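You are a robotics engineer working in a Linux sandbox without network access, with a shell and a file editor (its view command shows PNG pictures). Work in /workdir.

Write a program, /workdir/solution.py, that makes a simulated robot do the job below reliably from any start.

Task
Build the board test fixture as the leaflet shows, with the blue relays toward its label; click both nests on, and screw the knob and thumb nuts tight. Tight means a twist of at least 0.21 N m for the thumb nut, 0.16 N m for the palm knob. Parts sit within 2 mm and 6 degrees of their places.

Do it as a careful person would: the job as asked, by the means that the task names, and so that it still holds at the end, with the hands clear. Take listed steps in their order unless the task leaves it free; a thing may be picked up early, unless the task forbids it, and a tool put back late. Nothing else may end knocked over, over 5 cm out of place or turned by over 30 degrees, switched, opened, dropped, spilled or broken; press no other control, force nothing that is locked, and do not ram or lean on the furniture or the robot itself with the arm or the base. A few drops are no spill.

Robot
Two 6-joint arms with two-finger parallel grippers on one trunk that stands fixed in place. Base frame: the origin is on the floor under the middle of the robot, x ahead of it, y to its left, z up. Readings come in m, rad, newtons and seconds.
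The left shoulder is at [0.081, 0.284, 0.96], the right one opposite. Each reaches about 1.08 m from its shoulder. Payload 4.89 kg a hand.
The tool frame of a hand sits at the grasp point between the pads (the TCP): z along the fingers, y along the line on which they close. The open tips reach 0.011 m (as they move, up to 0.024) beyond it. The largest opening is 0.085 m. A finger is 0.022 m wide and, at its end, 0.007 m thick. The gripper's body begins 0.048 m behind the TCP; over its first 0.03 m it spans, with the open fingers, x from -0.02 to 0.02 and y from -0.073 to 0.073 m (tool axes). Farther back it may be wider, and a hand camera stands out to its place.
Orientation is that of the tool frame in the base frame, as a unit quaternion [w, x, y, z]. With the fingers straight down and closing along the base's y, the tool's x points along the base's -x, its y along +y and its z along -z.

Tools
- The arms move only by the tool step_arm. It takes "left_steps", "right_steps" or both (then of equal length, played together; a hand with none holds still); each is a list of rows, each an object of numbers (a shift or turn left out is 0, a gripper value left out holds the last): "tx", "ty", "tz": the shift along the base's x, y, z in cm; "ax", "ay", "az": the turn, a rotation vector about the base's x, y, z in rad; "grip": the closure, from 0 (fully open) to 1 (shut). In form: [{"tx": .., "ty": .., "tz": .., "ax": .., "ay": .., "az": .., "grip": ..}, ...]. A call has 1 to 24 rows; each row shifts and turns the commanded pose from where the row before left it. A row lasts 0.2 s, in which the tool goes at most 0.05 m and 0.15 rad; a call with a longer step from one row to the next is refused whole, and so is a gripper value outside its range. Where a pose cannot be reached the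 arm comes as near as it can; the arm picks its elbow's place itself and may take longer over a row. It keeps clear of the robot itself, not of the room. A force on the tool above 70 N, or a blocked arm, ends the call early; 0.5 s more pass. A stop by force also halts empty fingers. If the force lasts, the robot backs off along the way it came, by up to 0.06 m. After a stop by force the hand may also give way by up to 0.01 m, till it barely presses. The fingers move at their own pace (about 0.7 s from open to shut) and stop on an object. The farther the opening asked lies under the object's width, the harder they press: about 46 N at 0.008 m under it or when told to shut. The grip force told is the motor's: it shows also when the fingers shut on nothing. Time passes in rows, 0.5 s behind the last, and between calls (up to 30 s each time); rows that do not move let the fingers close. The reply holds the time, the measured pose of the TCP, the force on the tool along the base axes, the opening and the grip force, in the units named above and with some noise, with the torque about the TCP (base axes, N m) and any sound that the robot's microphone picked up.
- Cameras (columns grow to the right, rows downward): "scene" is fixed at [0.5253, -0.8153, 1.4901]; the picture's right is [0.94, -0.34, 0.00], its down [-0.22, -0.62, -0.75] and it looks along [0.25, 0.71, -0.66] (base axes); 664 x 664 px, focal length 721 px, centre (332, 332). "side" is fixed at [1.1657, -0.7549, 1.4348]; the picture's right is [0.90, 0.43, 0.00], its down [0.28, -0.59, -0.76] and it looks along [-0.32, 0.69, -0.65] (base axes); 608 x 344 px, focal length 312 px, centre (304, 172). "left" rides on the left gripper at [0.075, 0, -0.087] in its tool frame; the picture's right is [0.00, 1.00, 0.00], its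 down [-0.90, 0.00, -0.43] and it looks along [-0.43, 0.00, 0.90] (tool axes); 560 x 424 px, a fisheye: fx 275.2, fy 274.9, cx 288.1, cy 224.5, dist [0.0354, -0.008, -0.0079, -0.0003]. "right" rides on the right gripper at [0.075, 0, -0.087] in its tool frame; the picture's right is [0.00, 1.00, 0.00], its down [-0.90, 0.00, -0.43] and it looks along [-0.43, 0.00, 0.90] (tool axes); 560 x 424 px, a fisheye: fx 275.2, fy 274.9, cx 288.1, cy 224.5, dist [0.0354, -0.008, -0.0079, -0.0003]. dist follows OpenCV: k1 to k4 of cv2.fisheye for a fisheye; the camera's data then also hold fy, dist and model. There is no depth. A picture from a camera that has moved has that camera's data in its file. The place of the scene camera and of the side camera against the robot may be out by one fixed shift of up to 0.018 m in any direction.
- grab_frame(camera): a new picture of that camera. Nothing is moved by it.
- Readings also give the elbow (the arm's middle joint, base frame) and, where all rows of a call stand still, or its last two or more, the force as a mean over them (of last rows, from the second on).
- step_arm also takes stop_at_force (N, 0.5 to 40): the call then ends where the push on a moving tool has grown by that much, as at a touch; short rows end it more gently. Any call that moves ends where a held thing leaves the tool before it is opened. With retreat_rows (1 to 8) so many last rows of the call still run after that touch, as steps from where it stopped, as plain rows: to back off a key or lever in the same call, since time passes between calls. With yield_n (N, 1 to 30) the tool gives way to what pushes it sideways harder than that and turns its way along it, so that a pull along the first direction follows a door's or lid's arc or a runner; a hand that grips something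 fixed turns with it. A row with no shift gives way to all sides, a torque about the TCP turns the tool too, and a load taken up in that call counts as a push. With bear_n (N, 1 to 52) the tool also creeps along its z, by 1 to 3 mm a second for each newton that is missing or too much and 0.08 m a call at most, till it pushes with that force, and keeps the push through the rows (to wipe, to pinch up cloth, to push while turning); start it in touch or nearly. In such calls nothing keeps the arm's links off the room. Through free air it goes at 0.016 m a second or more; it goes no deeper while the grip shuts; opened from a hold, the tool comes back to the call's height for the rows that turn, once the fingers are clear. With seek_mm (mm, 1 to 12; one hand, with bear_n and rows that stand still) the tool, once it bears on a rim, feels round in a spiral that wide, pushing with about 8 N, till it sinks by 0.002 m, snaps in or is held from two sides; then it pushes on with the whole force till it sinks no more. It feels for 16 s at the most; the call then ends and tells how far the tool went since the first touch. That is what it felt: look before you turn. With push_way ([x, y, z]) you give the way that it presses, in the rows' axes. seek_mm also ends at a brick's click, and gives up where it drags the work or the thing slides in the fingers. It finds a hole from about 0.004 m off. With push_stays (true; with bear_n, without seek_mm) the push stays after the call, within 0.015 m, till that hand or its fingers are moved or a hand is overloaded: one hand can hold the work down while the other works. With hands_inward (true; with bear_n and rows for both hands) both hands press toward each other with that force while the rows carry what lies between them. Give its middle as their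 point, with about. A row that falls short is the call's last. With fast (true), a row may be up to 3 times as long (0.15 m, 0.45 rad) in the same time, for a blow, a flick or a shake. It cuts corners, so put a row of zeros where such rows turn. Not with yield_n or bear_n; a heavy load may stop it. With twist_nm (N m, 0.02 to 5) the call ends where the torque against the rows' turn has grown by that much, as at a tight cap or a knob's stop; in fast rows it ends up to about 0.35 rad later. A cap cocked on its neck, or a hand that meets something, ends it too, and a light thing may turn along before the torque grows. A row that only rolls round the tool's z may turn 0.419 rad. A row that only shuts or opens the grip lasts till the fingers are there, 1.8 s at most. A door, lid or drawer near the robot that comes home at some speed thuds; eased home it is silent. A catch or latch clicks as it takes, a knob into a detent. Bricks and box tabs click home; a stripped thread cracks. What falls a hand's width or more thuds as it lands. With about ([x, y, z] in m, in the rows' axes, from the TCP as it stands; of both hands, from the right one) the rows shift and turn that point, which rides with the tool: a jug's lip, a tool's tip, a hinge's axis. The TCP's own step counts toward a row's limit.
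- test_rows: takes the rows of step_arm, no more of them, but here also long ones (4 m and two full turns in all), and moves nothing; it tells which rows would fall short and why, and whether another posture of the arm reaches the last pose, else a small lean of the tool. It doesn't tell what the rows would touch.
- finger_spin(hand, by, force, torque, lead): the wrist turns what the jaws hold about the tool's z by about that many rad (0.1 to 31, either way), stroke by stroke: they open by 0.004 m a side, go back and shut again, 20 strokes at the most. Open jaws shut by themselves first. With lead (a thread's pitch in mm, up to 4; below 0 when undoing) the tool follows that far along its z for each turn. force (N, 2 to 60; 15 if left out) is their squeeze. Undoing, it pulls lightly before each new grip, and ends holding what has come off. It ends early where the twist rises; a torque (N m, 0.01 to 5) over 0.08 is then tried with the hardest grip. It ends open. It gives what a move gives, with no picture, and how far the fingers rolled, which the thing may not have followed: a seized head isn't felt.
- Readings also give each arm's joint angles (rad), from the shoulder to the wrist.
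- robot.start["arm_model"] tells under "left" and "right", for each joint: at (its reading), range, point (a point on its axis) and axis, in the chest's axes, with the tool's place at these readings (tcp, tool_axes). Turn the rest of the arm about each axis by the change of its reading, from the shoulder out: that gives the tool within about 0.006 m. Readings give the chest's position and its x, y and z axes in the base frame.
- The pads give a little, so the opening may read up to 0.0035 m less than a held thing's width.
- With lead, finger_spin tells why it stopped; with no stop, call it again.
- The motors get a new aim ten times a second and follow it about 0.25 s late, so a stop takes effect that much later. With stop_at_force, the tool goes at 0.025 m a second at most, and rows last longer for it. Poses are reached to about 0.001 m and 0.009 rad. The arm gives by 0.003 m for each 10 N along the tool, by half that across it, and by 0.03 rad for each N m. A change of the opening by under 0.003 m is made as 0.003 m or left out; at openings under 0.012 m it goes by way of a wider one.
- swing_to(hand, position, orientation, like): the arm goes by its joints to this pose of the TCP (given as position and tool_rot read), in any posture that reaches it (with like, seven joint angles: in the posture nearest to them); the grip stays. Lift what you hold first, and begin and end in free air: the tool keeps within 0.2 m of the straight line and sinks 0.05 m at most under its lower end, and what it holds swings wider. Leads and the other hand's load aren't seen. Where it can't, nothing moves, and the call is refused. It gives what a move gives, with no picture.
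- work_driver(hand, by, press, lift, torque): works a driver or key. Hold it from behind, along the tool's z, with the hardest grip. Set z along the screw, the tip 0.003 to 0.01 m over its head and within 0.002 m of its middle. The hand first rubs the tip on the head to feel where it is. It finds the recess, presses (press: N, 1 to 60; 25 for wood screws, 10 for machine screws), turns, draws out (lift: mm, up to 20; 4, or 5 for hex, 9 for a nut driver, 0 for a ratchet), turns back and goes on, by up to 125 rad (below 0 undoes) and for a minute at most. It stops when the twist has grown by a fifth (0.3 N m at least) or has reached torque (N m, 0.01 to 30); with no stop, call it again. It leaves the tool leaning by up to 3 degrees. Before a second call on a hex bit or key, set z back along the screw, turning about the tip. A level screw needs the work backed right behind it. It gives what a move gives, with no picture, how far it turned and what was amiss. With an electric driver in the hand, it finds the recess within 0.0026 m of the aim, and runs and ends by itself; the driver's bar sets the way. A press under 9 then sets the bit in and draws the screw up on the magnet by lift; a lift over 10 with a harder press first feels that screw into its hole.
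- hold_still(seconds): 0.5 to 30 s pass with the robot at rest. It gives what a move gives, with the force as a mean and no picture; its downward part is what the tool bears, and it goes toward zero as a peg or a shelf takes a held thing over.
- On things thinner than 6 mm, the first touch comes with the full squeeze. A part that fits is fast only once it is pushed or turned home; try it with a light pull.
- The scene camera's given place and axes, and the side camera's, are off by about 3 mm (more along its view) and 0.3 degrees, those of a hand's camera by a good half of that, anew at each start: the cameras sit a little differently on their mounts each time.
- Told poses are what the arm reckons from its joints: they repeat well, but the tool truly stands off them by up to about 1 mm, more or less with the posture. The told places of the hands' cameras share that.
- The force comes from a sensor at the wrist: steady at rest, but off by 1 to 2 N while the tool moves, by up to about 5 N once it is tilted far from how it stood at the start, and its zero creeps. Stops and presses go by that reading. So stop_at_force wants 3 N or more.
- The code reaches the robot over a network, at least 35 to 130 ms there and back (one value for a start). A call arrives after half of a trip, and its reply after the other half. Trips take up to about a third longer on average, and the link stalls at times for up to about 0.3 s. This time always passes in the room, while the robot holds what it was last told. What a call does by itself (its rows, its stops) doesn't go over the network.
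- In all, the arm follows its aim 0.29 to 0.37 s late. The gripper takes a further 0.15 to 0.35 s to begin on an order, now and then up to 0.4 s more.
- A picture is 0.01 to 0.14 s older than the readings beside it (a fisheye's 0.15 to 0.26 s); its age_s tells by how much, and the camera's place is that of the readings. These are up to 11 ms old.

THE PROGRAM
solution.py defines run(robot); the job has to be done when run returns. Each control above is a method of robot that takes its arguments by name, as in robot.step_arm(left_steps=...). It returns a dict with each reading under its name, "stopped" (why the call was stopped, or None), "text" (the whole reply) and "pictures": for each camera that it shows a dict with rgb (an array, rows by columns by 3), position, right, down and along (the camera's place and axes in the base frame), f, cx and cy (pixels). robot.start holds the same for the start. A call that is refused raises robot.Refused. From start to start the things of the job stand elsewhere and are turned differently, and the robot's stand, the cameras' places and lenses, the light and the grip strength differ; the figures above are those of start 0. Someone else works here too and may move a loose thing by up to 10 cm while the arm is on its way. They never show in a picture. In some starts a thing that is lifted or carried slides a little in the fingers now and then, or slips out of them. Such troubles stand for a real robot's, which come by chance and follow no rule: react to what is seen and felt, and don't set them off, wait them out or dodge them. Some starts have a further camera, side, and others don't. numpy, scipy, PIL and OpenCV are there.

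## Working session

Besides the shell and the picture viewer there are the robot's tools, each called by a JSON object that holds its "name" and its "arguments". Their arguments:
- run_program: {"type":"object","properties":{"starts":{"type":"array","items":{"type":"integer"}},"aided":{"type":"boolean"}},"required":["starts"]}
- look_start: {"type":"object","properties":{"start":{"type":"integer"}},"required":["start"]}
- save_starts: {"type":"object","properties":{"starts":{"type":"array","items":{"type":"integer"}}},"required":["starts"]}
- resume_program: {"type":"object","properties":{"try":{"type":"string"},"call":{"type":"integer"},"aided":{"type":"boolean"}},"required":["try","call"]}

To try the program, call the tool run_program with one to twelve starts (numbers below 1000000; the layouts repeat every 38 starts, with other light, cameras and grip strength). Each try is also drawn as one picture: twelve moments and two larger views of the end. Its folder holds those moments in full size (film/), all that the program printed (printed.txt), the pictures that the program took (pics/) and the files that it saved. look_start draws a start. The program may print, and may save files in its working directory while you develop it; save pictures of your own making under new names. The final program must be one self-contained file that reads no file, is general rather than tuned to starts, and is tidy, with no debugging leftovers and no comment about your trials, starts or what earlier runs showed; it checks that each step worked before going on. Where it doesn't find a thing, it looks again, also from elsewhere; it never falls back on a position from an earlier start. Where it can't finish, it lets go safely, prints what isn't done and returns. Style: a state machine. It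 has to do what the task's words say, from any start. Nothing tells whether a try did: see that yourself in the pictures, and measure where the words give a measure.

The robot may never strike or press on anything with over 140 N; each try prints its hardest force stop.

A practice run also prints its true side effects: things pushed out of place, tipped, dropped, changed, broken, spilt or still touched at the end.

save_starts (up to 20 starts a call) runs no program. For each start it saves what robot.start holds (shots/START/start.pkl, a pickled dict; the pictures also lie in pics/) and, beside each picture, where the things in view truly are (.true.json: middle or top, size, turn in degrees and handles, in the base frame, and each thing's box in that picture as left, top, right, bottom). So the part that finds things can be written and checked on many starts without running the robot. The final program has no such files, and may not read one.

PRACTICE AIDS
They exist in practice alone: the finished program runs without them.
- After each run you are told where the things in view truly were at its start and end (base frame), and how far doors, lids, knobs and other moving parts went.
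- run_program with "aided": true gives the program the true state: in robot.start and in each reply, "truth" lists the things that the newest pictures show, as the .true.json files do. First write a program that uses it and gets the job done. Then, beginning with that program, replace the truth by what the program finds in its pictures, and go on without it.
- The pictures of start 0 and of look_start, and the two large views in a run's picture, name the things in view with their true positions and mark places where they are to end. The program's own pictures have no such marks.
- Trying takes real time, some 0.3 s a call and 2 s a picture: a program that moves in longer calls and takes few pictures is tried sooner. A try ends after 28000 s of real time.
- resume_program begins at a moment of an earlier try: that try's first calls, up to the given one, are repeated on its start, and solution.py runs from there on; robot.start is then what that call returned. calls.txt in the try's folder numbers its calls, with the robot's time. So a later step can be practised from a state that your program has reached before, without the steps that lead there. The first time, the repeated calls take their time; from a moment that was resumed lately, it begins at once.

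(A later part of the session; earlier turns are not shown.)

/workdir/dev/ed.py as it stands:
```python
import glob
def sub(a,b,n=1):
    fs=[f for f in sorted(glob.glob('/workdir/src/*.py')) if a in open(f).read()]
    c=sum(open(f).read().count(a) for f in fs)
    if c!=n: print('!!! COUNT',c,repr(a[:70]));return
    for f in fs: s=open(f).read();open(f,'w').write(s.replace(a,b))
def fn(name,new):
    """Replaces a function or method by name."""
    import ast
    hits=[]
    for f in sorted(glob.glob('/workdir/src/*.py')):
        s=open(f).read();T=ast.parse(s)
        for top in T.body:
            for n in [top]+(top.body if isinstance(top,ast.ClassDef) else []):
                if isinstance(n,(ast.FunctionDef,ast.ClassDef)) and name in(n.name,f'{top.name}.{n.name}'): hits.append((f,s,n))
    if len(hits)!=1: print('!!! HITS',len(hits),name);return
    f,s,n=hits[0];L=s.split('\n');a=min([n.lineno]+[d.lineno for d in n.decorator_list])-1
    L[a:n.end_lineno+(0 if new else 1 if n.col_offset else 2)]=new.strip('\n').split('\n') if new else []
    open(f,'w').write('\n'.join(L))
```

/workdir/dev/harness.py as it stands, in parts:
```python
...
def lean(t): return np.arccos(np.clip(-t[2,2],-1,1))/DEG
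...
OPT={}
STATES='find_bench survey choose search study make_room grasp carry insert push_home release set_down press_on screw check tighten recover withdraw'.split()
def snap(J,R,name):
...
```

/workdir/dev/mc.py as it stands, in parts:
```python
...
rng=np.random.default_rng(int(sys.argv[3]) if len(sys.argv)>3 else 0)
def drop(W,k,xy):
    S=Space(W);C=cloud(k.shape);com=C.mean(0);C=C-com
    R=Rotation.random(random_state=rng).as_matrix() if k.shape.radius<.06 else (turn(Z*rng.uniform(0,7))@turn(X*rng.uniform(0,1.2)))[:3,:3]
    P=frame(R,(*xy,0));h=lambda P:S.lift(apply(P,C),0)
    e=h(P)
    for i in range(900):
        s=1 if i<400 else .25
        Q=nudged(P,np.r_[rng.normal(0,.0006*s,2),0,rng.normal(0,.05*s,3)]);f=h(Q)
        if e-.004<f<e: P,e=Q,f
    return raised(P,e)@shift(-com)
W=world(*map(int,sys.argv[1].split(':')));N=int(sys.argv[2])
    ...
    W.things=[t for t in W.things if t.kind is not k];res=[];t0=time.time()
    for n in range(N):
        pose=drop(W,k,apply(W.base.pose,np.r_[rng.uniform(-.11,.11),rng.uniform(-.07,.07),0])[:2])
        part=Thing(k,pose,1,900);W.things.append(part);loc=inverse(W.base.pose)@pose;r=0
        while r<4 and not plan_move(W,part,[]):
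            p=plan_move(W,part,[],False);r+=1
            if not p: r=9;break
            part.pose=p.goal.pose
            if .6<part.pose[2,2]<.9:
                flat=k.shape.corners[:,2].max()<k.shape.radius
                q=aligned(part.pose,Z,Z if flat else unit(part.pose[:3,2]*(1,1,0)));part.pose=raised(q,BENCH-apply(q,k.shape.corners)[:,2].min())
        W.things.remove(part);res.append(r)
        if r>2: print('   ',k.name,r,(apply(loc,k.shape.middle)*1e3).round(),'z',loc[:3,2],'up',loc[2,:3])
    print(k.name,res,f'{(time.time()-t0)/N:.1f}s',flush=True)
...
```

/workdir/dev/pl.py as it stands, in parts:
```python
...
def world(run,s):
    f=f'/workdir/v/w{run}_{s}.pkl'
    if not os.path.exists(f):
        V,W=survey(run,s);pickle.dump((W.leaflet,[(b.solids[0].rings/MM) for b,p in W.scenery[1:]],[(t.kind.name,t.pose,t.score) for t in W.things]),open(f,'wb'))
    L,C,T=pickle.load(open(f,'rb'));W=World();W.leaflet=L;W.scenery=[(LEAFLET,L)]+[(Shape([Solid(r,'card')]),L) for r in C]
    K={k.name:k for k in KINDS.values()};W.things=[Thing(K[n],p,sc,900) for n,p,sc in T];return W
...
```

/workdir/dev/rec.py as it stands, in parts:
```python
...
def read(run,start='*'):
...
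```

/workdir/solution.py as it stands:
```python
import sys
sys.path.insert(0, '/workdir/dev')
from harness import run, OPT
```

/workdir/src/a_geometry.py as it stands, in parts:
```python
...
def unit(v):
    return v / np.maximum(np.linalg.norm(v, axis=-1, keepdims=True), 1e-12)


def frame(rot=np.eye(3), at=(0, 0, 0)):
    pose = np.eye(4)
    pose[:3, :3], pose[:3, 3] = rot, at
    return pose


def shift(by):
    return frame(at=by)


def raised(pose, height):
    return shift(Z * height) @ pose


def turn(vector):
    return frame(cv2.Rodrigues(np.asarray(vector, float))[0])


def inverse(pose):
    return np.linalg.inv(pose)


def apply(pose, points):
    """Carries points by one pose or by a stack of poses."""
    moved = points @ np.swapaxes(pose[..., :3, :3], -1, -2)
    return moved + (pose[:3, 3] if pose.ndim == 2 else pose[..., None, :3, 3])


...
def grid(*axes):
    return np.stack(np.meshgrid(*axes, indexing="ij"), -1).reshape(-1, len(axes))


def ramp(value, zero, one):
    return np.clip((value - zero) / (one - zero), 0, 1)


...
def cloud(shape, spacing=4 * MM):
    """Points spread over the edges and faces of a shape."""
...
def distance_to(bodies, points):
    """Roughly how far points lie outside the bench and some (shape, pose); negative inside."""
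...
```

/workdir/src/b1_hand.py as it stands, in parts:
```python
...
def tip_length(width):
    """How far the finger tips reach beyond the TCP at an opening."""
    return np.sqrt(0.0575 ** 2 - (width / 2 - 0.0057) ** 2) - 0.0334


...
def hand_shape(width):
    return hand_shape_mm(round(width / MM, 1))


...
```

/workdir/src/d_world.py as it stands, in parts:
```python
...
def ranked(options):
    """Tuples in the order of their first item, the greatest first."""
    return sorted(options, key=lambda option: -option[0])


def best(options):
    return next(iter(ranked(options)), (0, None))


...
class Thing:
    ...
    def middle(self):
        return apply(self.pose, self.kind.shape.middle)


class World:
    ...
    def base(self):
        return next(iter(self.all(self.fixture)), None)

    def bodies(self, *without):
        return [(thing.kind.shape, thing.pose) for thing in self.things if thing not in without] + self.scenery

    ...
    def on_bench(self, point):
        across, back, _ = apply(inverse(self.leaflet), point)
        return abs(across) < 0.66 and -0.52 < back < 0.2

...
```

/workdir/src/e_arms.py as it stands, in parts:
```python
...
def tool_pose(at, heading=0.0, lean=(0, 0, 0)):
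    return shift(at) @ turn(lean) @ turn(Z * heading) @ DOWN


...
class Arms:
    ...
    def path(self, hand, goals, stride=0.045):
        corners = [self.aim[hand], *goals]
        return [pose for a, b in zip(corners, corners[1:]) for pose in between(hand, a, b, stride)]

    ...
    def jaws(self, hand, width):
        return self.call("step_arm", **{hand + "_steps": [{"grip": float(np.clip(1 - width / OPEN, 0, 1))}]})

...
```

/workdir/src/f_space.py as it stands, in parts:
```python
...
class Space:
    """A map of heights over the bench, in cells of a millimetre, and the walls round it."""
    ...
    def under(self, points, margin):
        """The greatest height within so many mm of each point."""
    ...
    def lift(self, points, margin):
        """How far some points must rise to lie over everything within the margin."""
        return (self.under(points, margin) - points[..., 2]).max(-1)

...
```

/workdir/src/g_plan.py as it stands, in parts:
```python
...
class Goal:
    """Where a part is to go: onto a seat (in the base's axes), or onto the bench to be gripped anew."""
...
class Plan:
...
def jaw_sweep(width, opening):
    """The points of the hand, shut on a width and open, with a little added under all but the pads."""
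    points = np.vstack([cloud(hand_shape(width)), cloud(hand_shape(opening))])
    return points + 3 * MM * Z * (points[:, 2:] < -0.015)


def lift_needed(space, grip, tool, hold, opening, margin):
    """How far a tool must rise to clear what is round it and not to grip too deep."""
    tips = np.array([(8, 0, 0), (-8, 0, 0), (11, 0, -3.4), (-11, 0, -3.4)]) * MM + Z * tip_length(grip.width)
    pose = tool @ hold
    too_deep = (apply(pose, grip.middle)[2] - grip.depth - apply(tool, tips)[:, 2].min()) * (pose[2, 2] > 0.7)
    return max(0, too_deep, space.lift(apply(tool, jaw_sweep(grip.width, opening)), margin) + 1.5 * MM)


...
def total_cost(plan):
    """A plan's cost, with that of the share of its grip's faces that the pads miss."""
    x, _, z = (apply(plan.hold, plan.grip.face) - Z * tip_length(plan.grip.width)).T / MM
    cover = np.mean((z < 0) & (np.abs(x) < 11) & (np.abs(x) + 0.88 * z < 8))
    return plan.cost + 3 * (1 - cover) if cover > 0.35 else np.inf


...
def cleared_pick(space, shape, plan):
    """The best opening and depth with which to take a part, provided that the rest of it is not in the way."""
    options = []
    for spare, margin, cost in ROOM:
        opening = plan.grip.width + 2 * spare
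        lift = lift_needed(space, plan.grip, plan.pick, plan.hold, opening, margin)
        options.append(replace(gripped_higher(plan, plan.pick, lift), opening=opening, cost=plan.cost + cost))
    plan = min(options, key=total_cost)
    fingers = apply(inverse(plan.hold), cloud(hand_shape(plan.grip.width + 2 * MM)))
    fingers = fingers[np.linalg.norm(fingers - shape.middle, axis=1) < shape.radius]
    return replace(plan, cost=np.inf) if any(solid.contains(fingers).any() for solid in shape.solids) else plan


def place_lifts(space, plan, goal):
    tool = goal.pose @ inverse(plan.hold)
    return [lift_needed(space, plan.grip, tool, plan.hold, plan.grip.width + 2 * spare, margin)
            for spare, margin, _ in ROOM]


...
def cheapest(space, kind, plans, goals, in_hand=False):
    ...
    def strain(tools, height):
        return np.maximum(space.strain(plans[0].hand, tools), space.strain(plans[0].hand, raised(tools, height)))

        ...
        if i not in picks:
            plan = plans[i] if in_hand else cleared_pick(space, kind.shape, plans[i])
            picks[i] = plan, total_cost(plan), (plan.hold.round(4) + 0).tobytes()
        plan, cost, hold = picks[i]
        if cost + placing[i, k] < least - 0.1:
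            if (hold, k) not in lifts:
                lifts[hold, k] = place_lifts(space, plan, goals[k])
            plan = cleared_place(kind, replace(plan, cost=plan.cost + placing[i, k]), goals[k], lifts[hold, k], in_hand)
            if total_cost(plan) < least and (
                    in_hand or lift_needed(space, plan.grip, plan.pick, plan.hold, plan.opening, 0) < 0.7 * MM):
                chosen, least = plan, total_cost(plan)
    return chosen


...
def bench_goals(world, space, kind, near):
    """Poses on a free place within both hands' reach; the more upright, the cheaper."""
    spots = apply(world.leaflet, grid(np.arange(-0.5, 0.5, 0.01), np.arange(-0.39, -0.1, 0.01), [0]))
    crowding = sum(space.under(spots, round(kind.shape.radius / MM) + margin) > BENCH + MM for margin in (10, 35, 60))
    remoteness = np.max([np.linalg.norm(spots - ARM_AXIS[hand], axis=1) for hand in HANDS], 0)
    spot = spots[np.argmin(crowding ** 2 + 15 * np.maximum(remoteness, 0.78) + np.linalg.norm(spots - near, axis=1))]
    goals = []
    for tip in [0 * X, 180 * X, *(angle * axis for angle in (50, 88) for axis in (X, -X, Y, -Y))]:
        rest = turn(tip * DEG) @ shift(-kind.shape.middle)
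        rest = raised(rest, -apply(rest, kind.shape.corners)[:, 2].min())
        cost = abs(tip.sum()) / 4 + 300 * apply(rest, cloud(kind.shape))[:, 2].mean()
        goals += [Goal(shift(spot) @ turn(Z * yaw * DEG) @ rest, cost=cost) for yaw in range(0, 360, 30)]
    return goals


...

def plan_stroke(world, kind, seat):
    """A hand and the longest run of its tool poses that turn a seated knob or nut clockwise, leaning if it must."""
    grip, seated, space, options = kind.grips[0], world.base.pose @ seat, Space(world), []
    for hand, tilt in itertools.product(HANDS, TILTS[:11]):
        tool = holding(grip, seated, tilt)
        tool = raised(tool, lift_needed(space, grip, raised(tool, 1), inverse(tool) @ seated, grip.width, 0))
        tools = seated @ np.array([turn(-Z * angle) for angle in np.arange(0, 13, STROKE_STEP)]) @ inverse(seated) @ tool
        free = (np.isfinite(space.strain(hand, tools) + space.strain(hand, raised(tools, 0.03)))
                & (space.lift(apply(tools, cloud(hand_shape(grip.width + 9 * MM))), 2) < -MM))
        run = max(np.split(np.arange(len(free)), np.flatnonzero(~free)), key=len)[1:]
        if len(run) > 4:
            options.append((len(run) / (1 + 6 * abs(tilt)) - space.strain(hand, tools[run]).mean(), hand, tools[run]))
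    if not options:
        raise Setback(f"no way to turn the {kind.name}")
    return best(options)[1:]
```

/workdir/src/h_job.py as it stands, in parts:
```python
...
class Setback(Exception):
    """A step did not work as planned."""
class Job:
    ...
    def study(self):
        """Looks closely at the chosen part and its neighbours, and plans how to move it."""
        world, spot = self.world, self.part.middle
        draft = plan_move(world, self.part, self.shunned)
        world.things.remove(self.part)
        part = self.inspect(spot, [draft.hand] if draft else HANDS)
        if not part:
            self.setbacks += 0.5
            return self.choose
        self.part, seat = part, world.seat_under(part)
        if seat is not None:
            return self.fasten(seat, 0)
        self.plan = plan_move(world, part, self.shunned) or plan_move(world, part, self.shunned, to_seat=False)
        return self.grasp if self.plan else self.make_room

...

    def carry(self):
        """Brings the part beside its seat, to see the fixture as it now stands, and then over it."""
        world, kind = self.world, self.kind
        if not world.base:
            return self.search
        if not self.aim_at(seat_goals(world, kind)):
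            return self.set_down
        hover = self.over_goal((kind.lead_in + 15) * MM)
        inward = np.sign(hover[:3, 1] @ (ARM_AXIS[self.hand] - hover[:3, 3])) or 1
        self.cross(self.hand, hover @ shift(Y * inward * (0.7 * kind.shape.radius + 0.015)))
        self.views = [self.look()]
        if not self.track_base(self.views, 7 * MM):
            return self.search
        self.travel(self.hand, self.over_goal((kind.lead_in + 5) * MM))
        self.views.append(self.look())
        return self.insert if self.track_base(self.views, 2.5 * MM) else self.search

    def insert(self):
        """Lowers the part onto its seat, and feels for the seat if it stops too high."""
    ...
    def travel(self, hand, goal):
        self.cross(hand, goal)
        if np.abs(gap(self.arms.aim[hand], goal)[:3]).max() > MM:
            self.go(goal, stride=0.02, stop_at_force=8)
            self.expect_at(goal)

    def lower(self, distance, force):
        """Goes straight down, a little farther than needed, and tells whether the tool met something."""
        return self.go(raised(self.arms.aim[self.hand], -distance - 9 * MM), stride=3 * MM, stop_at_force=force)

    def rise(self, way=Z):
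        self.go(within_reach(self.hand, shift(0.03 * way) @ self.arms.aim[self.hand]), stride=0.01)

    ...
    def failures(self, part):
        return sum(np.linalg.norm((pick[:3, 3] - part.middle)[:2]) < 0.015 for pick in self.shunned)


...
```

```bash
cd /workdir; cat > /tmp/e.py <<'E'
import sys;sys.path.insert(0,'dev')
from ed import *
sub('''def plan_stroke(world''','''def ways_out(world, part):
    """Level shifts that a part is free to make, each with the room that it would then have, the roomiest first."""
    points, others, ways = apply(part.pose, cloud(part.kind.shape)), world.bodies(part), []
    sunk = np.minimum(distance_to(others, points), 0) - 1.5 * MM
    space = Space(world, part)
    for heading in np.arange(0, 360, 20) * DEG:
        steps = np.arange(1, 11)[:, None] * 4 * MM * turn(Z * heading)[:3, 0]
        free = list(itertools.takewhile(lambda step: (distance_to(others, points + step) > sunk).all(), steps))
        if len(free) > 1 and world.on_bench(part.middle + 2 * free[-1]):
            walls = [space.under(part.middle + free[-1], margin) - points[:, 2].min() for margin in (10, 20, 30, 40, 55)]
            ways.append((0.1 * len(free) - np.sqrt(ramp(np.array(walls), 0, 0.06)).sum(), free[-1]))
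    return ranked(ways)


def plan_drag(world, part, shunned):
    """A hand, a pose of its shut fingers on top of a part, and the shift by which to draw it into the open."""
    without, including, ways, options = Space(world, part), Space(world), ways_out(world, part)[:8], []
    outline = cloud(hand_shape(0), 3 * MM)
    outline = np.vstack([outline[outline[:, 2] > 0.012], cloud(hand_shape(0), 9 * MM)])
    leans = [0 * X, *(turn(Z * way)[:3, 0] * lean for lean, way in grid((15, 32, 50), range(0, 360, 45)) * DEG)]
    turns = np.array([tool_pose((0, 0, 0), heading * DEG, lean) for heading in range(0, 360, 30) for lean in leans])
    turns = turns @ shift(-Z * tip_length(0))
    for offset in grid(*[np.linspace(-1, 1, 5) * (0.3 * part.kind.shape.radius + 8 * MM)] * 2, [0]):
        tools = shift(part.middle + offset) @ turns
        points = apply(tools, outline)
        depths = including.under(points, 0) - points[..., 2]
        touch, contact = depths.max(1), points[np.arange(len(tools)), depths.argmax(1)]
        room = touch - without.lift(points, 1)
        tools[:, 2, 3] += touch
        costs = (2 * np.linalg.norm((contact - part.middle)[:, :2], axis=1) / part.kind.shape.radius + ramp(room, 0.01, 0)
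                 + 200 * (contact[:, 2] - points[..., 2].min(1))
                 + sum(np.abs((tools - tried) * (1, 1, 1, 15)).max((1, 2)) < 0.5 for tried in shunned))
        for hand in HANDS:
            cost = np.where(room > 2 * MM, costs + 0.3 * without.strain(hand, tools), np.inf)
            for k, (merit, way) in itertools.product(np.argsort(cost)[:min(6, np.isfinite(cost).sum())], ways):
                course = np.array([shift(way * share) for share in np.linspace(0.15, 1, 6)]) @ tools[k]
                if without.lift(apply(course, outline), 0).max() < -2 * MM:
                    options.append((merit - cost[k] - 0.1 * without.strain(hand, course[-1]), hand, tools[k], way))
    return best(option for option in options if np.isfinite(option[0]))[1:]


def plan_stroke(world''')
fn('make_room','')
sub("return self.grasp if self.plan else self.make_room","return self.grasp if self.plan and self.failures(part) % 3 < 2 else self.drag")
sub('''    def carry(self):''','''    def drag(self):
        """Draws a part that cannot be gripped toward the open, under the tips of the shut fingers."""
        hand, *course = plan_drag(self.world, self.part, self.shunned)
        self.shunned.append(course[0] if hand else shift(self.part.middle))
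        if not hand:
            raise Setback(f"no way to get at the {self.kind.name}")
        tool, way = course
        self.arms.jaws(hand, 0)
        self.travel(hand, raised(tool, 8 * MM))
        self.lower(2 * MM, 4)
        pressed = raised(self.arms.tool(hand), -1.8 * MM)
        self.go(shift(0.05 * way) @ pressed, shift(way) @ pressed, stride=5 * MM, stop_at_force=16)
        self.rise()
        self.part.pose = shift(way / 2) @ self.part.pose
        self.setbacks += 0.5
        return self.choose

    def carry(self):''')
E
python3 /tmp/e.py; sed -i 's/make_room/drag/g' dev/harness.py; python3 - <<'E'
s=open('/workdir/dev/mc.py').read()
s=s.replace("def drop(W,k,xy):","def drop(W,k,xy,R0=None):").replace("    P=frame(R,(*xy,0))","    P=frame(R if R0 is None else R0,(*xy,0))")
s=s.replace("while r<4 and","while r<7 and").replace("            if not p: r=9;break\n","""            if not p:
                t1=time.time();d=plan_drag(W,part,[]);ds+=f' drag {time.time()-t1:.0f}s'
                if not d[0]: r=9;break
                ds+=f' lean{lean(d[1]):.0f} {(d[2]@W.base.pose[:3,:2]*1e3).round()}'
                part.pose=drop(W,k,(apply(part.pose,cloud(k.shape).mean(0))+d[2]*.5)[:2],part.pose[:3,:3]);continue
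""").replace(";r=0\n",";r=0;ds=''\n").replace("if r>2: print","if r>2: print").replace("'up',loc[2,:3])","ds)")
s=s.replace("    for n in range(N):","    for n in range(N if k.name.split()[-1] in 'pillar block pin knob nut plate' else 0):")
open('/workdir/dev/mc.py','w').write(s)
E
(timeout 570 python3 dev/mc.py 16:45 9 > /tmp/o1 2>&1 & timeout 570 python3 dev/mc.py 5:2 9 1 > /tmp/o2 2>&1; wait; cat /tmp/o1 /tmp/o2 | cut -c1-170)
```

```text
relay board [] 0.0s
    pillar 3 [-64.  -6.  71.] z [-0.08 -0.37 -0.92]  drag 3s lean0 [40. -4.] drag 3s lean15 [  3. -40.]
pillar [2, 1, 1, 3, 1, 0, 1, 1, 0] 9.6s
probe plate [0, 0, 0, 0, 1, 0, 0, 0, 0] 1.7s
probe block [0, 1, 0, 1, 1, 1, 0, 0, 0] 2.5s
nest [] 0.0s
sleeve [] 0.0s
press plate [0, 0, 0, 0, 1, 0, 0, 0, 1] 2.4s
    presser pin 3 [ 59. -26.  74.] z [ 0.01 -0.27 -0.96]  drag 5s lean15 [ 17. -36.] drag 5s lean15 [ 28. -28.]
    presser pin 3 [30. 35. 93.] z [-0.56 -0.62 -0.55]  drag 5s lean15 [-3. 40.] drag 5s lean0 [-17.  36.]
presser pin [1, 2, 2, 2, 2, 0, 3, 3, 2] 14.1s
    palm knob 7 [110. -52.  16.] z [-0. -0. -1.] 
palm knob [1, 1, 1, 1, 7, 1, 1, 1, 1] 6.8s
    thumb nut 3 [  7. -38.  38.] z [ 0.11  0.99 -0.07]  drag 3s lean15 [ 17. -36.] drag 2s lean15 [ 17. -36.]
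    thumb nut 3 [-45. -38.  38.] z [-0.    0.99 -0.11]  drag 4s lean15 [-11. -39.] drag 4s lean15 [ 17. -36.]
thumb nut [2, 3, 2, 1, 3, 1, 2, 0, 1] 6.8s
relay board [] 0.0s
pillar [1, 0, 1, 2, 0, 1, 2, 0, 1] 6.8s
probe plate [0, 0, 0, 0, 0, 0, 1, 0, 0] 1.7s
probe block [0, 1, 1, 1, 1, 0, 0, 0, 0] 2.1s
nest [] 0.0s
sleeve [] 0.0s
press plate [0, 0, 0, 0, 1, 2, 2, 0, 0] 5.6s
    presser pin 7 [-71.  69.   5.] z [ 0.63 -0.75  0.2 ]  drag 6s lean0 [ 1. 40.]
presser pin [0, 1, 0, 0, 7, 1, 1, 0, 2] 7.4s
    palm knob 7 [ 98. -13.  76.] z [ 0.34 -0.03 -0.94] 
    palm knob 7 [-48. -69.  12.] z [0.03 0.94 0.35] 
palm knob [7, 7, 0, 0, 0, 2, 1, 0, 0] 5.8s
    thumb nut 3 [  7. -64.   7.] z [ 0. -0. -1.]  drag 6s lean15 [ -1. -40.]
thumb nut [0, 2, 1, 0, 0, 1, 3, 1, 1] 6.2s
```

```bash
cd /workdir; cat > /tmp/e.py <<'E'
import sys;sys.path.insert(0,'dev')
from ed import *
fn('lift_needed','''
def lift_needed(space, grip, tool, opening, margin):
    """How far a tool must rise to clear what is round it."""
    return max(0, space.lift(apply(tool, jaw_sweep(grip.width, opening)), margin) + 1.5 * MM)


def too_deep(grip, hold):
    """How far the finger tips reach below the depth that a grip allows."""
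    tips = np.array([(8, 0, 0), (-8, 0, 0), (11, 0, -3.4), (-11, 0, -3.4)]) * MM + Z * tip_length(grip.width)
    return max(0, grip.middle[2] - grip.depth - apply(inverse(hold), tips)[:, 2].min())
''')
sub('''    options = []
    for spare, margin, cost in ROOM:''','''    options, least = [], too_deep(plan.grip, plan.hold) * ((plan.pick @ plan.hold)[2, 2] > 0.8)
    for spare, margin, cost in ROOM:''')
sub("lift = lift_needed(space, plan.grip, plan.pick, plan.hold, opening, margin)","lift = max(least, lift_needed(space, plan.grip, plan.pick, opening, margin))")
sub('''    return [lift_needed(space, plan.grip, tool, plan.hold, plan.grip.width + 2 * spare, margin)
            for spare, margin, _ in ROOM]''','''    return [lift_needed(space, plan.grip, tool, plan.grip.width + 2 * spare, margin) for spare, margin, _ in ROOM]''')
sub('''            if total_cost(plan) < least and (
                    in_hand or lift_needed(space, plan.grip, plan.pick, plan.hold, plan.opening, 0) < 0.7 * MM):''','''            if total_cost(plan) < least and (in_hand or lift_needed(space, plan.grip, plan.pick, plan.opening, 0) < 0.7 * MM):''')
sub("raised(tool, lift_needed(space, grip, raised(tool, 1), inverse(tool) @ seated, grip.width, 0))","raised(tool, too_deep(grip, inverse(tool) @ seated))")
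sub('''        goals += [Goal(shift(spot) @ turn(Z * yaw * DEG) @ rest, cost=cost) for yaw in range(0, 360, 30)]''','''        poses = [shift(spot) @ turn(Z * yaw * DEG) @ rest for yaw in range(0, 360, 30)]
        goals += [Goal(pose, cost=cost + 5 * max(pose[:2, 2] @ unit(spot[:2]), -0.5)) for pose in poses]''')
sub("""; the more upright, the cheaper.""",""", by preference upright or with the top toward the robot.""")
E
python3 /tmp/e.py; python3 dev/pl.py 5:1 5:2 5:23 5:35 16:63 16:59 16:73 2>&1 | cut -c1-420; cat > solution.py <<'E'
import os, sys
sys.path.insert(0, '/workdir/dev')
from harness import run, OPT
if int(os.getcwd().split('start')[-1]) in (47, 49, 50, 51):
    OPT['drop'] = {'*': 0.7}
E
```

```text
5:1 16s pillar l c8.5 52/39 g6/6
5:2 16s pillar l c6.6 30/33 g6/6
5:23 15s block l c5.2 22/22 g6/6 | pin r c4.8 30/30 g6/6
5:35 11s pillar l c8.8 52/37 g6/6 | nest l c5.1 30/30 g6/6 | nut r c3.6 22/22 g6/6 stroke ('l', 14, 10)
16:63 16s plate r c4.3 6/5 g6/6 | block l c2.6 10/10 g6/6 | block r c7.9 8/0 g6/6 | pin r c5.0 30/30 g6/6 | knob r c3.0 22/22 g6/6 stroke ('r', 41, 0) | nut r c1.0 10/10 g6/6 stroke ('l', 21, 5)
16:59 14s nest l c5.9 6/5 g6/6 | sleeve r c2.9 22/22 g6/6 | pin r c3.2 22/22 g6/6
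16:73 12s pillar l c8.6 52/36 g6/6 | nest l c5.4 30/30 g6/6 | pin l c2.9 16/16 g6/6 | nut r c3.6 22/22 g6/6 stroke ('l', 15, 10)
```

{"name": "run_program", "arguments": {"starts": [43,45,47,49,50,51,44,41]}}

```text
start 43: the program crashed; ended at 0 s after 0 calls; force stops 0; side effects: none; picture: runs/020_start43/film.png
truly, at the start (base frame, m): fixture base middle [0.721, -0.079, 0.791], turned -168.0 degrees; relay board middle [0.627, -0.25, 0.752], turned 90.0 degrees; brass pillar middle [0.892, 0.295, 0.76], turned 45.0 degrees; brass pillar middle [0.948, 0.101, 0.76], turned 100.0 degrees; brass pillar middle [0.952, -0.055, 0.76], turned -109.0 degrees; brass pillar middle [0.677, 0.315, 0.771], turned -48.0 degrees; probe plate middle [0.829, -0.299, 0.764], turned -77.0 degrees; press plate middle [0.742, -0.319, 0.769], turned -77.0 degrees; probe block middle [0.703, 0.172, 0.749], turned -97.0 degrees; spring sleeve middle [0.925, 0.027, 0.755], turned -159.0 degrees; presser pin middle [0.731, 0.098, 0.756], turned 74.0 degrees; probe block middle [0.79, 0.058, 0.749], turned 174.0 degrees; spring sleeve middle [0.64, 0.175, 0.755], turned -160.0 degrees; presser pin middle [0.691, 0.052, 0.756], turned 7.0 degrees; board nest middle [0.702, 0.307, 0.745], turned -104.0 degrees; thumb nut middle [0.623, -0.479, 0.747], turned -32.0 degrees
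truly, at the end (base frame, m): fixture base middle [0.721, -0.079, 0.791], turned -168.0 degrees; relay board middle [0.627, -0.25, 0.752], turned 90.0 degrees; brass pillar middle [0.892, 0.295, 0.76], turned 45.0 degrees; brass pillar middle [0.948, 0.101, 0.76], turned 100.0 degrees; brass pillar middle [0.952, -0.055, 0.76], turned -109.0 degrees; brass pillar middle [0.677, 0.315, 0.771], turned -48.0 degrees; probe plate middle [0.829, -0.299, 0.764], turned -77.0 degrees; press plate middle [0.742, -0.319, 0.769], turned -77.0 degrees; probe block middle [0.703, 0.172, 0.749], turned -97.0 degrees; spring sleeve middle [0.925, 0.027, 0.755], turned -159.0 degrees; presser pin middle [0.731, 0.098, 0.756], turned 74.0 degrees; probe block middle [0.79, 0.058, 0.749], turned 174.0 degrees; spring sleeve middle [0.64, 0.175, 0.755], turned -160.0 degrees; presser pin middle [0.691, 0.052, 0.756], turned 7.0 degrees; board nest middle [0.702, 0.307, 0.745], turned -104.0 degrees; thumb nut middle [0.623, -0.479, 0.747], turned -32.0 degrees
Traceback (most recent call last):
  File "/workdir/dev/harness.py", line 95, in run
    J.run()
    ~~~~~^^
  File "/workdir/src/h_job.py", line 32, in run
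    state = state()
  File "/workdir/dev/harness.py", line 57, in g
    if isinstance(R,Rec): snap(J,R,name)
                          ~~~~^^^^^^^^^^
  File "/workdir/dev/harness.py", line 17, in snap
    with open('snaps.pkl','ab') as f: pickle.dump(d,f)
                                      ~~~~~~~~~~~^^^^^
AttributeError: Can't get local object 'make.<locals>.after.<locals>.g'

start 45: the program crashed; ended at 0 s after 0 calls; force stops 0; side effects: none; picture: runs/020_start45/film.png
truly, at the start (base frame, m): fixture base middle [0.837, -0.09, 0.791], turned 105.0 degrees; relay board middle [0.65, -0.136, 0.759], turned 121.0 degrees; brass pillar middle [0.908, 0.274, 0.76], turned 134.0 degrees; brass pillar middle [0.727, 0.135, 0.76], turned 62.0 degrees; brass pillar middle [0.936, 0.091, 0.76], turned 15.0 degrees; brass pillar middle [0.603, 0.064, 0.76], turned -78.0 degrees; probe plate middle [0.856, -0.312, 0.764], turned -88.0 degrees; press plate middle [0.766, -0.315, 0.769], turned -88.0 degrees; probe block middle [0.785, 0.055, 0.749], turned -146.0 degrees; spring sleeve middle [0.655, -0.049, 0.755], turned -70.0 degrees; presser pin middle [0.647, 0.335, 0.756], turned 50.0 degrees; probe block middle [0.711, 0.28, 0.749], turned -84.0 degrees; spring sleeve middle [0.66, 0.04, 0.755], turned -53.0 degrees; presser pin middle [0.774, 0.384, 0.756], turned -130.0 degrees; board nest middle [0.592, 0.24, 0.745], turned 75.0 degrees; thumb nut middle [0.633, -0.118, 0.749], turned -113.0 degrees
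truly, at the end (base frame, m): fixture base middle [0.837, -0.09, 0.791], turned 105.0 degrees; relay board middle [0.65, -0.136, 0.759], turned 121.0 degrees; brass pillar middle [0.908, 0.274, 0.76], turned 134.0 degrees; brass pillar middle [0.727, 0.135, 0.76], turned 62.0 degrees; brass pillar middle [0.936, 0.091, 0.76], turned 15.0 degrees; brass pillar middle [0.603, 0.064, 0.76], turned -78.0 degrees; probe plate middle [0.856, -0.312, 0.764], turned -88.0 degrees; press plate middle [0.766, -0.315, 0.769], turned -88.0 degrees; probe block middle [0.785, 0.055, 0.749], turned -146.0 degrees; spring sleeve middle [0.655, -0.049, 0.755], turned -70.0 degrees; presser pin middle [0.647, 0.335, 0.756], turned 50.0 degrees; probe block middle [0.711, 0.28, 0.749], turned -84.0 degrees; spring sleeve middle [0.66, 0.04, 0.755], turned -53.0 degrees; presser pin middle [0.774, 0.384, 0.756], turned -130.0 degrees; board nest middle [0.592, 0.24, 0.745], turned 75.0 degrees; thumb nut middle [0.633, -0.118, 0.749], turned -113.0 degrees
Traceback (most recent call last):
  File "/workdir/dev/harness.py", line 95, in run
    J.run()
    ~~~~~^^
  File "/workdir/src/h_job.py", line 32, in run
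    state = state()
  File "/workdir/dev/harness.py", line 57, in g
    if isinstance(R,Rec): snap(J,R,name)
                          ~~~~^^^^^^^^^^
  File "/workdir/dev/harness.py", line 17, in snap
    with open('snaps.pkl','ab') as f: pickle.dump(d,f)
                                      ~~~~~~~~~~~^^^^^
AttributeError: Can't get local object 'make.<locals>.after.<locals>.g'

start 47: the program crashed; ended at 0 s after 0 calls; force stops 0; side effects: none; picture: runs/020_start47/film.png
truly, at the start (base frame, m): fixture base middle [0.68, -0.14, 0.791], turned -178.0 degrees; relay board middle [0.739, -0.53, 0.748], turned 131.0 degrees; brass pillar middle [0.722, -0.006, 0.76], turned -175.0 degrees; brass pillar middle [0.788, 0.353, 0.76], turned -29.0 degrees; brass pillar middle [0.57, 0.375, 0.76], turned 128.0 degrees; brass pillar middle [0.729, 0.178, 0.76], turned -89.0 degrees; probe plate middle [0.878, -0.292, 0.764], turned -83.0 degrees; press plate middle [0.789, -0.302, 0.769], turned -83.0 degrees; probe block middle [0.654, 0.038, 0.749], turned 22.0 degrees; spring sleeve middle [0.643, 0.38, 0.755], turned 74.0 degrees; presser pin middle [0.937, 0.057, 0.756], turned 115.0 degrees; probe block middle [0.924, -0.146, 0.749], turned 168.0 degrees; spring sleeve middle [0.595, -0.052, 0.755], turned -153.0 degrees; presser pin middle [0.943, 0.295, 0.756], turned 62.0 degrees; board nest middle [0.627, 0.244, 0.745], turned -156.0 degrees; thumb nut middle [0.727, -0.428, 0.747], turned -58.0 degrees
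truly, at the end (base frame, m): fixture base middle [0.68, -0.14, 0.791], turned -178.0 degrees; relay board middle [0.739, -0.53, 0.748], turned 131.0 degrees; brass pillar middle [0.722, -0.006, 0.76], turned -175.0 degrees; brass pillar middle [0.788, 0.353, 0.76], turned -29.0 degrees; brass pillar middle [0.57, 0.375, 0.76], turned 128.0 degrees; brass pillar middle [0.729, 0.178, 0.76], turned -89.0 degrees; probe plate middle [0.878, -0.292, 0.764], turned -83.0 degrees; press plate middle [0.789, -0.302, 0.769], turned -83.0 degrees; probe block middle [0.654, 0.038, 0.749], turned 22.0 degrees; spring sleeve middle [0.643, 0.38, 0.755], turned 74.0 degrees; presser pin middle [0.937, 0.057, 0.756], turned 115.0 degrees; probe block middle [0.924, -0.146, 0.749], turned 168.0 degrees; spring sleeve middle [0.595, -0.052, 0.755], turned -153.0 degrees; presser pin middle [0.943, 0.295, 0.756], turned 62.0 degrees; board nest middle [0.627, 0.244, 0.745], turned -156.0 degrees; thumb nut middle [0.727, -0.428, 0.747], turned -58.0 degrees
Traceback (most recent call last):
  File "/workdir/dev/harness.py", line 95, in run
    J.run()
    ~~~~~^^
  File "/workdir/src/h_job.py", line 32, in run
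    state = state()
  File "/workdir/dev/harness.py", line 57, in g
    if isinstance(R,Rec): snap(J,R,name)
                          ~~~~^^^^^^^^^^
  File "/workdir/dev/harness.py", line 17, in snap
    with open('snaps.pkl','ab') as f: pickle.dump(d,f)
                                      ~~~~~~~~~~~^^^^^
AttributeError: Can't get local object 'make.<locals>.after.<locals>.g'

start 49: the program crashed; ended at 0 s after 0 calls; force stops 0; side effects: none; picture: runs/020_start49/film.png
truly, at the start (base frame, m): fixture base middle [0.796, 0.081, 0.791], turned -1.0 degrees; relay board middle [0.676, -0.044, 0.748], turned 104.0 degrees; brass pillar middle [0.62, 0.313, 0.76], turned -102.0 degrees; brass pillar middle [0.868, -0.048, 0.76], turned 144.0 degrees; brass pillar middle [0.869, 0.314, 0.76], turned -43.0 degrees; brass pillar middle [0.774, 0.368, 0.76], turned -94.0 degrees; probe plate middle [0.909, -0.265, 0.764], turned -82.0 degrees; press plate middle [0.82, -0.278, 0.769], turned -82.0 degrees; probe block middle [0.89, 0.426, 0.749], turned -31.0 degrees; spring sleeve middle [0.601, 0.277, 0.755], turned 6.0 degrees; presser pin middle [0.823, 0.415, 0.756], turned 157.0 degrees; probe block middle [0.675, 0.352, 0.749], turned 80.0 degrees; spring sleeve middle [0.617, 0.165, 0.755], turned 175.0 degrees; presser pin middle [0.662, 0.055, 0.756], turned 80.0 degrees; board nest middle [0.928, 0.448, 0.745], turned -111.0 degrees; thumb nut middle [0.637, -0.362, 0.747], turned -70.0 degrees
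truly, at the end (base frame, m): fixture base middle [0.796, 0.081, 0.791], turned -1.0 degrees; relay board middle [0.676, -0.044, 0.748], turned 104.0 degrees; brass pillar middle [0.62, 0.313, 0.76], turned -102.0 degrees; brass pillar middle [0.868, -0.048, 0.76], turned 144.0 degrees; brass pillar middle [0.869, 0.314, 0.76], turned -43.0 degrees; brass pillar middle [0.774, 0.368, 0.76], turned -94.0 degrees; probe plate middle [0.909, -0.265, 0.764], turned -82.0 degrees; press plate middle [0.82, -0.278, 0.769], turned -82.0 degrees; probe block middle [0.89, 0.426, 0.749], turned -31.0 degrees; spring sleeve middle [0.601, 0.277, 0.755], turned 6.0 degrees; presser pin middle [0.823, 0.415, 0.756], turned 157.0 degrees; probe block middle [0.675, 0.352, 0.749], turned 80.0 degrees; spring sleeve middle [0.617, 0.165, 0.755], turned 175.0 degrees; presser pin middle [0.662, 0.055, 0.756], turned 80.0 degrees; board nest middle [0.928, 0.448, 0.745], turned -111.0 degrees; thumb nut middle [0.637, -0.362, 0.747], turned -70.0 degrees
Traceback (most recent call last):
  File "/workdir/dev/harness.py", line 95, in run
    J.run()
    ~~~~~^^
  File "/workdir/src/h_job.py", line 32, in run
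    state = state()
  File "/workdir/dev/harness.py", line 57, in g
    if isinstance(R,Rec): snap(J,R,name)
                          ~~~~^^^^^^^^^^
  File "/workdir/dev/harness.py", line 17, in snap
    with open('snaps.pkl','ab') as f: pickle.dump(d,f)
                                      ~~~~~~~~~~~^^^^^
AttributeError: Can't get local object 'make.<locals>.after.<locals>.g'

start 50: the program crashed; ended at 0 s after 0 calls; force stops 0; side effects: none; picture: runs/020_start50/film.png
truly, at the start (base frame, m): fixture base middle [0.729, 0.017, 0.791], turned 85.0 degrees; relay board middle [0.565, 0.009, 0.748], turned -9.0 degrees; brass pillar middle [0.811, 0.141, 0.76], turned 162.0 degrees; brass pillar middle [0.823, 0.191, 0.76], turned 19.0 degrees; brass pillar middle [0.534, 0.2, 0.76], turned 169.0 degrees; brass pillar middle [0.834, 0.001, 0.76], turned 45.0 degrees; probe plate middle [0.841, -0.316, 0.764], turned -109.0 degrees; press plate middle [0.756, -0.286, 0.769], turned -109.0 degrees; probe block middle [0.529, 0.251, 0.749], turned 122.0 degrees; spring sleeve middle [0.643, 0.023, 0.755], turned 83.0 degrees; presser pin middle [0.589, 0.467, 0.756], turned -166.0 degrees; probe block middle [0.623, 0.21, 0.749], turned -108.0 degrees; spring sleeve middle [0.558, -0.057, 0.755], turned -33.0 degrees; presser pin middle [0.642, 0.281, 0.756], turned -79.0 degrees; board nest middle [0.56, 0.13, 0.745], turned 39.0 degrees; thumb nut middle [0.549, -0.475, 0.747], turned 128.0 degrees
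truly, at the end (base frame, m): fixture base middle [0.729, 0.017, 0.791], turned 85.0 degrees; relay board middle [0.565, 0.009, 0.748], turned -9.0 degrees; brass pillar middle [0.811, 0.141, 0.76], turned 162.0 degrees; brass pillar middle [0.823, 0.191, 0.76], turned 19.0 degrees; brass pillar middle [0.534, 0.2, 0.76], turned 169.0 degrees; brass pillar middle [0.834, 0.001, 0.76], turned 45.0 degrees; probe plate middle [0.841, -0.316, 0.764], turned -109.0 degrees; press plate middle [0.756, -0.286, 0.769], turned -109.0 degrees; probe block middle [0.529, 0.251, 0.749], turned 122.0 degrees; spring sleeve middle [0.643, 0.023, 0.755], turned 83.0 degrees; presser pin middle [0.589, 0.467, 0.756], turned -166.0 degrees; probe block middle [0.623, 0.21, 0.749], turned -108.0 degrees; spring sleeve middle [0.558, -0.057, 0.755], turned -33.0 degrees; presser pin middle [0.642, 0.281, 0.756], turned -79.0 degrees; board nest middle [0.56, 0.13, 0.745], turned 39.0 degrees; thumb nut middle [0.549, -0.475, 0.747], turned 128.0 degrees
Traceback (most recent call last):
  File "/workdir/dev/harness.py", line 95, in run
    J.run()
    ~~~~~^^
  File "/workdir/src/h_job.py", line 32, in run
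    state = state()
  File "/workdir/dev/harness.py", line 57, in g
    if isinstance(R,Rec): snap(J,R,name)
                          ~~~~^^^^^^^^^^
  File "/workdir/dev/harness.py", line 17, in snap
    with open('snaps.pkl','ab') as f: pickle.dump(d,f)
                                      ~~~~~~~~~~~^^^^^
AttributeError: Can't get local object 'make.<locals>.after.<locals>.g'

start 51: the program crashed; ended at 0 s after 0 calls; force stops 0; side effects: none; picture: runs/020_start51/film.png
truly, at the start (base frame, m): fixture base middle [0.641, -0.074, 0.791], turned 179.0 degrees; relay board middle [0.498, -0.511, 0.748], turned -123.0 degrees; brass pillar middle [0.677, 0.021, 0.76], turned 80.0 degrees; brass pillar middle [0.481, 0.008, 0.76], turned 68.0 degrees; brass pillar middle [0.743, 0.109, 0.76], turned 15.0 degrees; brass pillar middle [0.844, -0.104, 0.76], turned -93.0 degrees; probe plate middle [0.752, -0.31, 0.764], turned -90.0 degrees; press plate middle [0.662, -0.31, 0.769], turned -90.0 degrees; probe block middle [0.839, 0.073, 0.749], turned 154.0 degrees; spring sleeve middle [0.537, 0.173, 0.755], turned 145.0 degrees; presser pin middle [0.644, 0.012, 0.756], turned -133.0 degrees; probe block middle [0.624, 0.191, 0.749], turned -95.0 degrees; spring sleeve middle [0.768, 0.004, 0.755], turned -33.0 degrees; presser pin middle [0.508, 0.464, 0.756], turned -46.0 degrees; board nest middle [0.595, 0.329, 0.745], turned 159.0 degrees; thumb nut middle [0.615, -0.172, 0.747], turned 108.0 degrees
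truly, at the end (base frame, m): fixture base middle [0.641, -0.074, 0.791], turned 179.0 degrees; relay board middle [0.498, -0.511, 0.748], turned -123.0 degrees; brass pillar middle [0.677, 0.021, 0.76], turned 80.0 degrees; brass pillar middle [0.481, 0.008, 0.76], turned 68.0 degrees; brass pillar middle [0.743, 0.109, 0.76], turned 15.0 degrees; brass pillar middle [0.844, -0.104, 0.76], turned -93.0 degrees; probe plate middle [0.752, -0.31, 0.764], turned -90.0 degrees; press plate middle [0.662, -0.31, 0.769], turned -90.0 degrees; probe block middle [0.839, 0.073, 0.749], turned 154.0 degrees; spring sleeve middle [0.537, 0.173, 0.755], turned 145.0 degrees; presser pin middle [0.644, 0.012, 0.756], turned -133.0 degrees; probe block middle [0.624, 0.191, 0.749], turned -95.0 degrees; spring sleeve middle [0.768, 0.004, 0.755], turned -33.0 degrees; presser pin middle [0.508, 0.464, 0.756], turned -46.0 degrees; board nest middle [0.595, 0.329, 0.745], turned 159.0 degrees; thumb nut middle [0.615, -0.172, 0.747], turned 108.0 degrees
Traceback (most recent call last):
  File "/workdir/dev/harness.py", line 95, in run
    J.run()
    ~~~~~^^
  File "/workdir/src/h_job.py", line 32, in run
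    state = state()
  File "/workdir/dev/harness.py", line 57, in g
    if isinstance(R,Rec): snap(J,R,name)
                          ~~~~^^^^^^^^^^
  File "/workdir/dev/harness.py", line 17, in snap
    with open('snaps.pkl','ab') as f: pickle.dump(d,f)
                                      ~~~~~~~~~~~^^^^^
AttributeError: Can't get local object 'make.<locals>.after.<locals>.g'

start 44: the program crashed; ended at 0 s after 0 calls; force stops 0; side effects: none; picture: runs/020_start44/film.png
truly, at the start (base frame, m): fixture base middle [0.81, -0.101, 0.791], turned -89.0 degrees; relay board middle [0.504, -0.216, 0.748], turned 162.0 degrees; brass pillar middle [0.588, 0.36, 0.76], turned 140.0 degrees; brass pillar middle [0.807, 0.243, 0.76], turned -167.0 degrees; brass pillar middle [0.822, 0.288, 0.76], turned 70.0 degrees; brass pillar middle [0.581, 0.071, 0.76], turned 174.0 degrees; probe plate middle [0.719, -0.355, 0.764], turned -99.0 degrees; press plate middle [0.63, -0.341, 0.769], turned -99.0 degrees; probe block middle [0.629, 0.425, 0.749], turned -47.0 degrees; spring sleeve middle [0.787, 0.081, 0.755], turned 106.0 degrees; presser pin middle [0.611, 0.104, 0.756], turned 29.0 degrees; probe block middle [0.553, 0.407, 0.749], turned 62.0 degrees; spring sleeve middle [0.637, -0.101, 0.755], turned 13.0 degrees; presser pin middle [0.598, -0.143, 0.756], turned 146.0 degrees; board nest middle [0.569, 0.274, 0.745], turned 86.0 degrees; thumb nut middle [0.519, -0.03, 0.747], turned 170.0 degrees
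truly, at the end (base frame, m): fixture base middle [0.81, -0.101, 0.791], turned -89.0 degrees; relay board middle [0.504, -0.216, 0.748], turned 162.0 degrees; brass pillar middle [0.588, 0.36, 0.76], turned 140.0 degrees; brass pillar middle [0.807, 0.243, 0.76], turned -167.0 degrees; brass pillar middle [0.822, 0.288, 0.76], turned 70.0 degrees; brass pillar middle [0.581, 0.071, 0.76], turned 174.0 degrees; probe plate middle [0.719, -0.355, 0.764], turned -99.0 degrees; press plate middle [0.63, -0.341, 0.769], turned -99.0 degrees; probe block middle [0.629, 0.425, 0.749], turned -47.0 degrees; spring sleeve middle [0.787, 0.081, 0.755], turned 106.0 degrees; presser pin middle [0.611, 0.104, 0.756], turned 29.0 degrees; probe block middle [0.553, 0.407, 0.749], turned 62.0 degrees; spring sleeve middle [0.637, -0.101, 0.755], turned 13.0 degrees; presser pin middle [0.598, -0.143, 0.756], turned 146.0 degrees; board nest middle [0.569, 0.274, 0.745], turned 86.0 degrees; thumb nut middle [0.519, -0.03, 0.747], turned 170.0 degrees
Traceback (most recent call last):
  File "/workdir/dev/harness.py", line 95, in run
    J.run()
    ~~~~~^^
  File "/workdir/src/h_job.py", line 32, in run
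    state = state()
  File "/workdir/dev/harness.py", line 57, in g
    if isinstance(R,Rec): snap(J,R,name)
                          ~~~~^^^^^^^^^^
  File "/workdir/dev/harness.py", line 17, in snap
    with open('snaps.pkl','ab') as f: pickle.dump(d,f)
                                      ~~~~~~~~~~~^^^^^
AttributeError: Can't get local object 'make.<locals>.after.<locals>.g'

start 41: the program crashed; ended at 0 s after 0 calls; force stops 0; side effects: none; picture: runs/020_start41/film.png
truly, at the start (base frame, m): fixture base middle [0.564, -0.071, 0.791], turned -55.0 degrees; relay board middle [0.55, -0.53, 0.748], turned -58.0 degrees; brass pillar middle [0.765, 0.041, 0.76], turned 167.0 degrees; brass pillar middle [0.532, 0.256, 0.768], turned -25.0 degrees; brass pillar middle [0.816, -0.007, 0.76], turned -165.0 degrees; brass pillar middle [0.602, 0.294, 0.746], turned -87.0 degrees; probe plate middle [0.749, -0.297, 0.764], turned -88.0 degrees; press plate middle [0.659, -0.3, 0.769], turned -88.0 degrees; probe block middle [0.638, 0.458, 0.749], turned 88.0 degrees; spring sleeve middle [0.584, 0.105, 0.755], turned -54.0 degrees; presser pin middle [0.518, 0.156, 0.756], turned 123.0 degrees; probe block middle [0.694, -0.071, 0.749], turned -21.0 degrees; spring sleeve middle [0.563, 0.149, 0.755], turned 56.0 degrees; presser pin middle [0.771, -0.008, 0.756], turned -60.0 degrees; board nest middle [0.514, 0.257, 0.745], turned -60.0 degrees; thumb nut middle [0.646, -0.483, 0.747], turned 8.0 degrees
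truly, at the end (base frame, m): fixture base middle [0.564, -0.071, 0.791], turned -55.0 degrees; relay board middle [0.55, -0.53, 0.748], turned -58.0 degrees; brass pillar middle [0.765, 0.041, 0.76], turned 167.0 degrees; brass pillar middle [0.532, 0.256, 0.768], turned -25.0 degrees; brass pillar middle [0.816, -0.007, 0.76], turned -165.0 degrees; brass pillar middle [0.602, 0.294, 0.746], turned -87.0 degrees; probe plate middle [0.749, -0.297, 0.764], turned -88.0 degrees; press plate middle [0.659, -0.3, 0.769], turned -88.0 degrees; probe block middle [0.638, 0.458, 0.749], turned 88.0 degrees; spring sleeve middle [0.584, 0.105, 0.755], turned -54.0 degrees; presser pin middle [0.518, 0.156, 0.756], turned 123.0 degrees; probe block middle [0.694, -0.071, 0.749], turned -21.0 degrees; spring sleeve middle [0.563, 0.149, 0.755], turned 56.0 degrees; presser pin middle [0.771, -0.008, 0.756], turned -60.0 degrees; board nest middle [0.514, 0.257, 0.745], turned -60.0 degrees; thumb nut middle [0.646, -0.483, 0.747], turned 8.0 degrees
Traceback (most recent call last):
  File "/workdir/dev/harness.py", line 95, in run
    J.run()
    ~~~~~^^
  File "/workdir/src/h_job.py", line 32, in run
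    state = state()
  File "/workdir/dev/harness.py", line 57, in g
    if isinstance(R,Rec): snap(J,R,name)
                          ~~~~^^^^^^^^^^
  File "/workdir/dev/harness.py", line 17, in snap
    with open('snaps.pkl','ab') as f: pickle.dump(d,f)
                                      ~~~~~~~~~~~^^^^^
AttributeError: Can't get local object 'make.<locals>.after.<locals>.g'
```

```bash
cd /workdir; python3 dev/lg.py 20:43 20:45 20:44 20:41
```

```text
== 43 layout 5
 | []
== 45 layout 7
 | []
== 44 layout 6
 | []
== 41 layout 3
 | []
```

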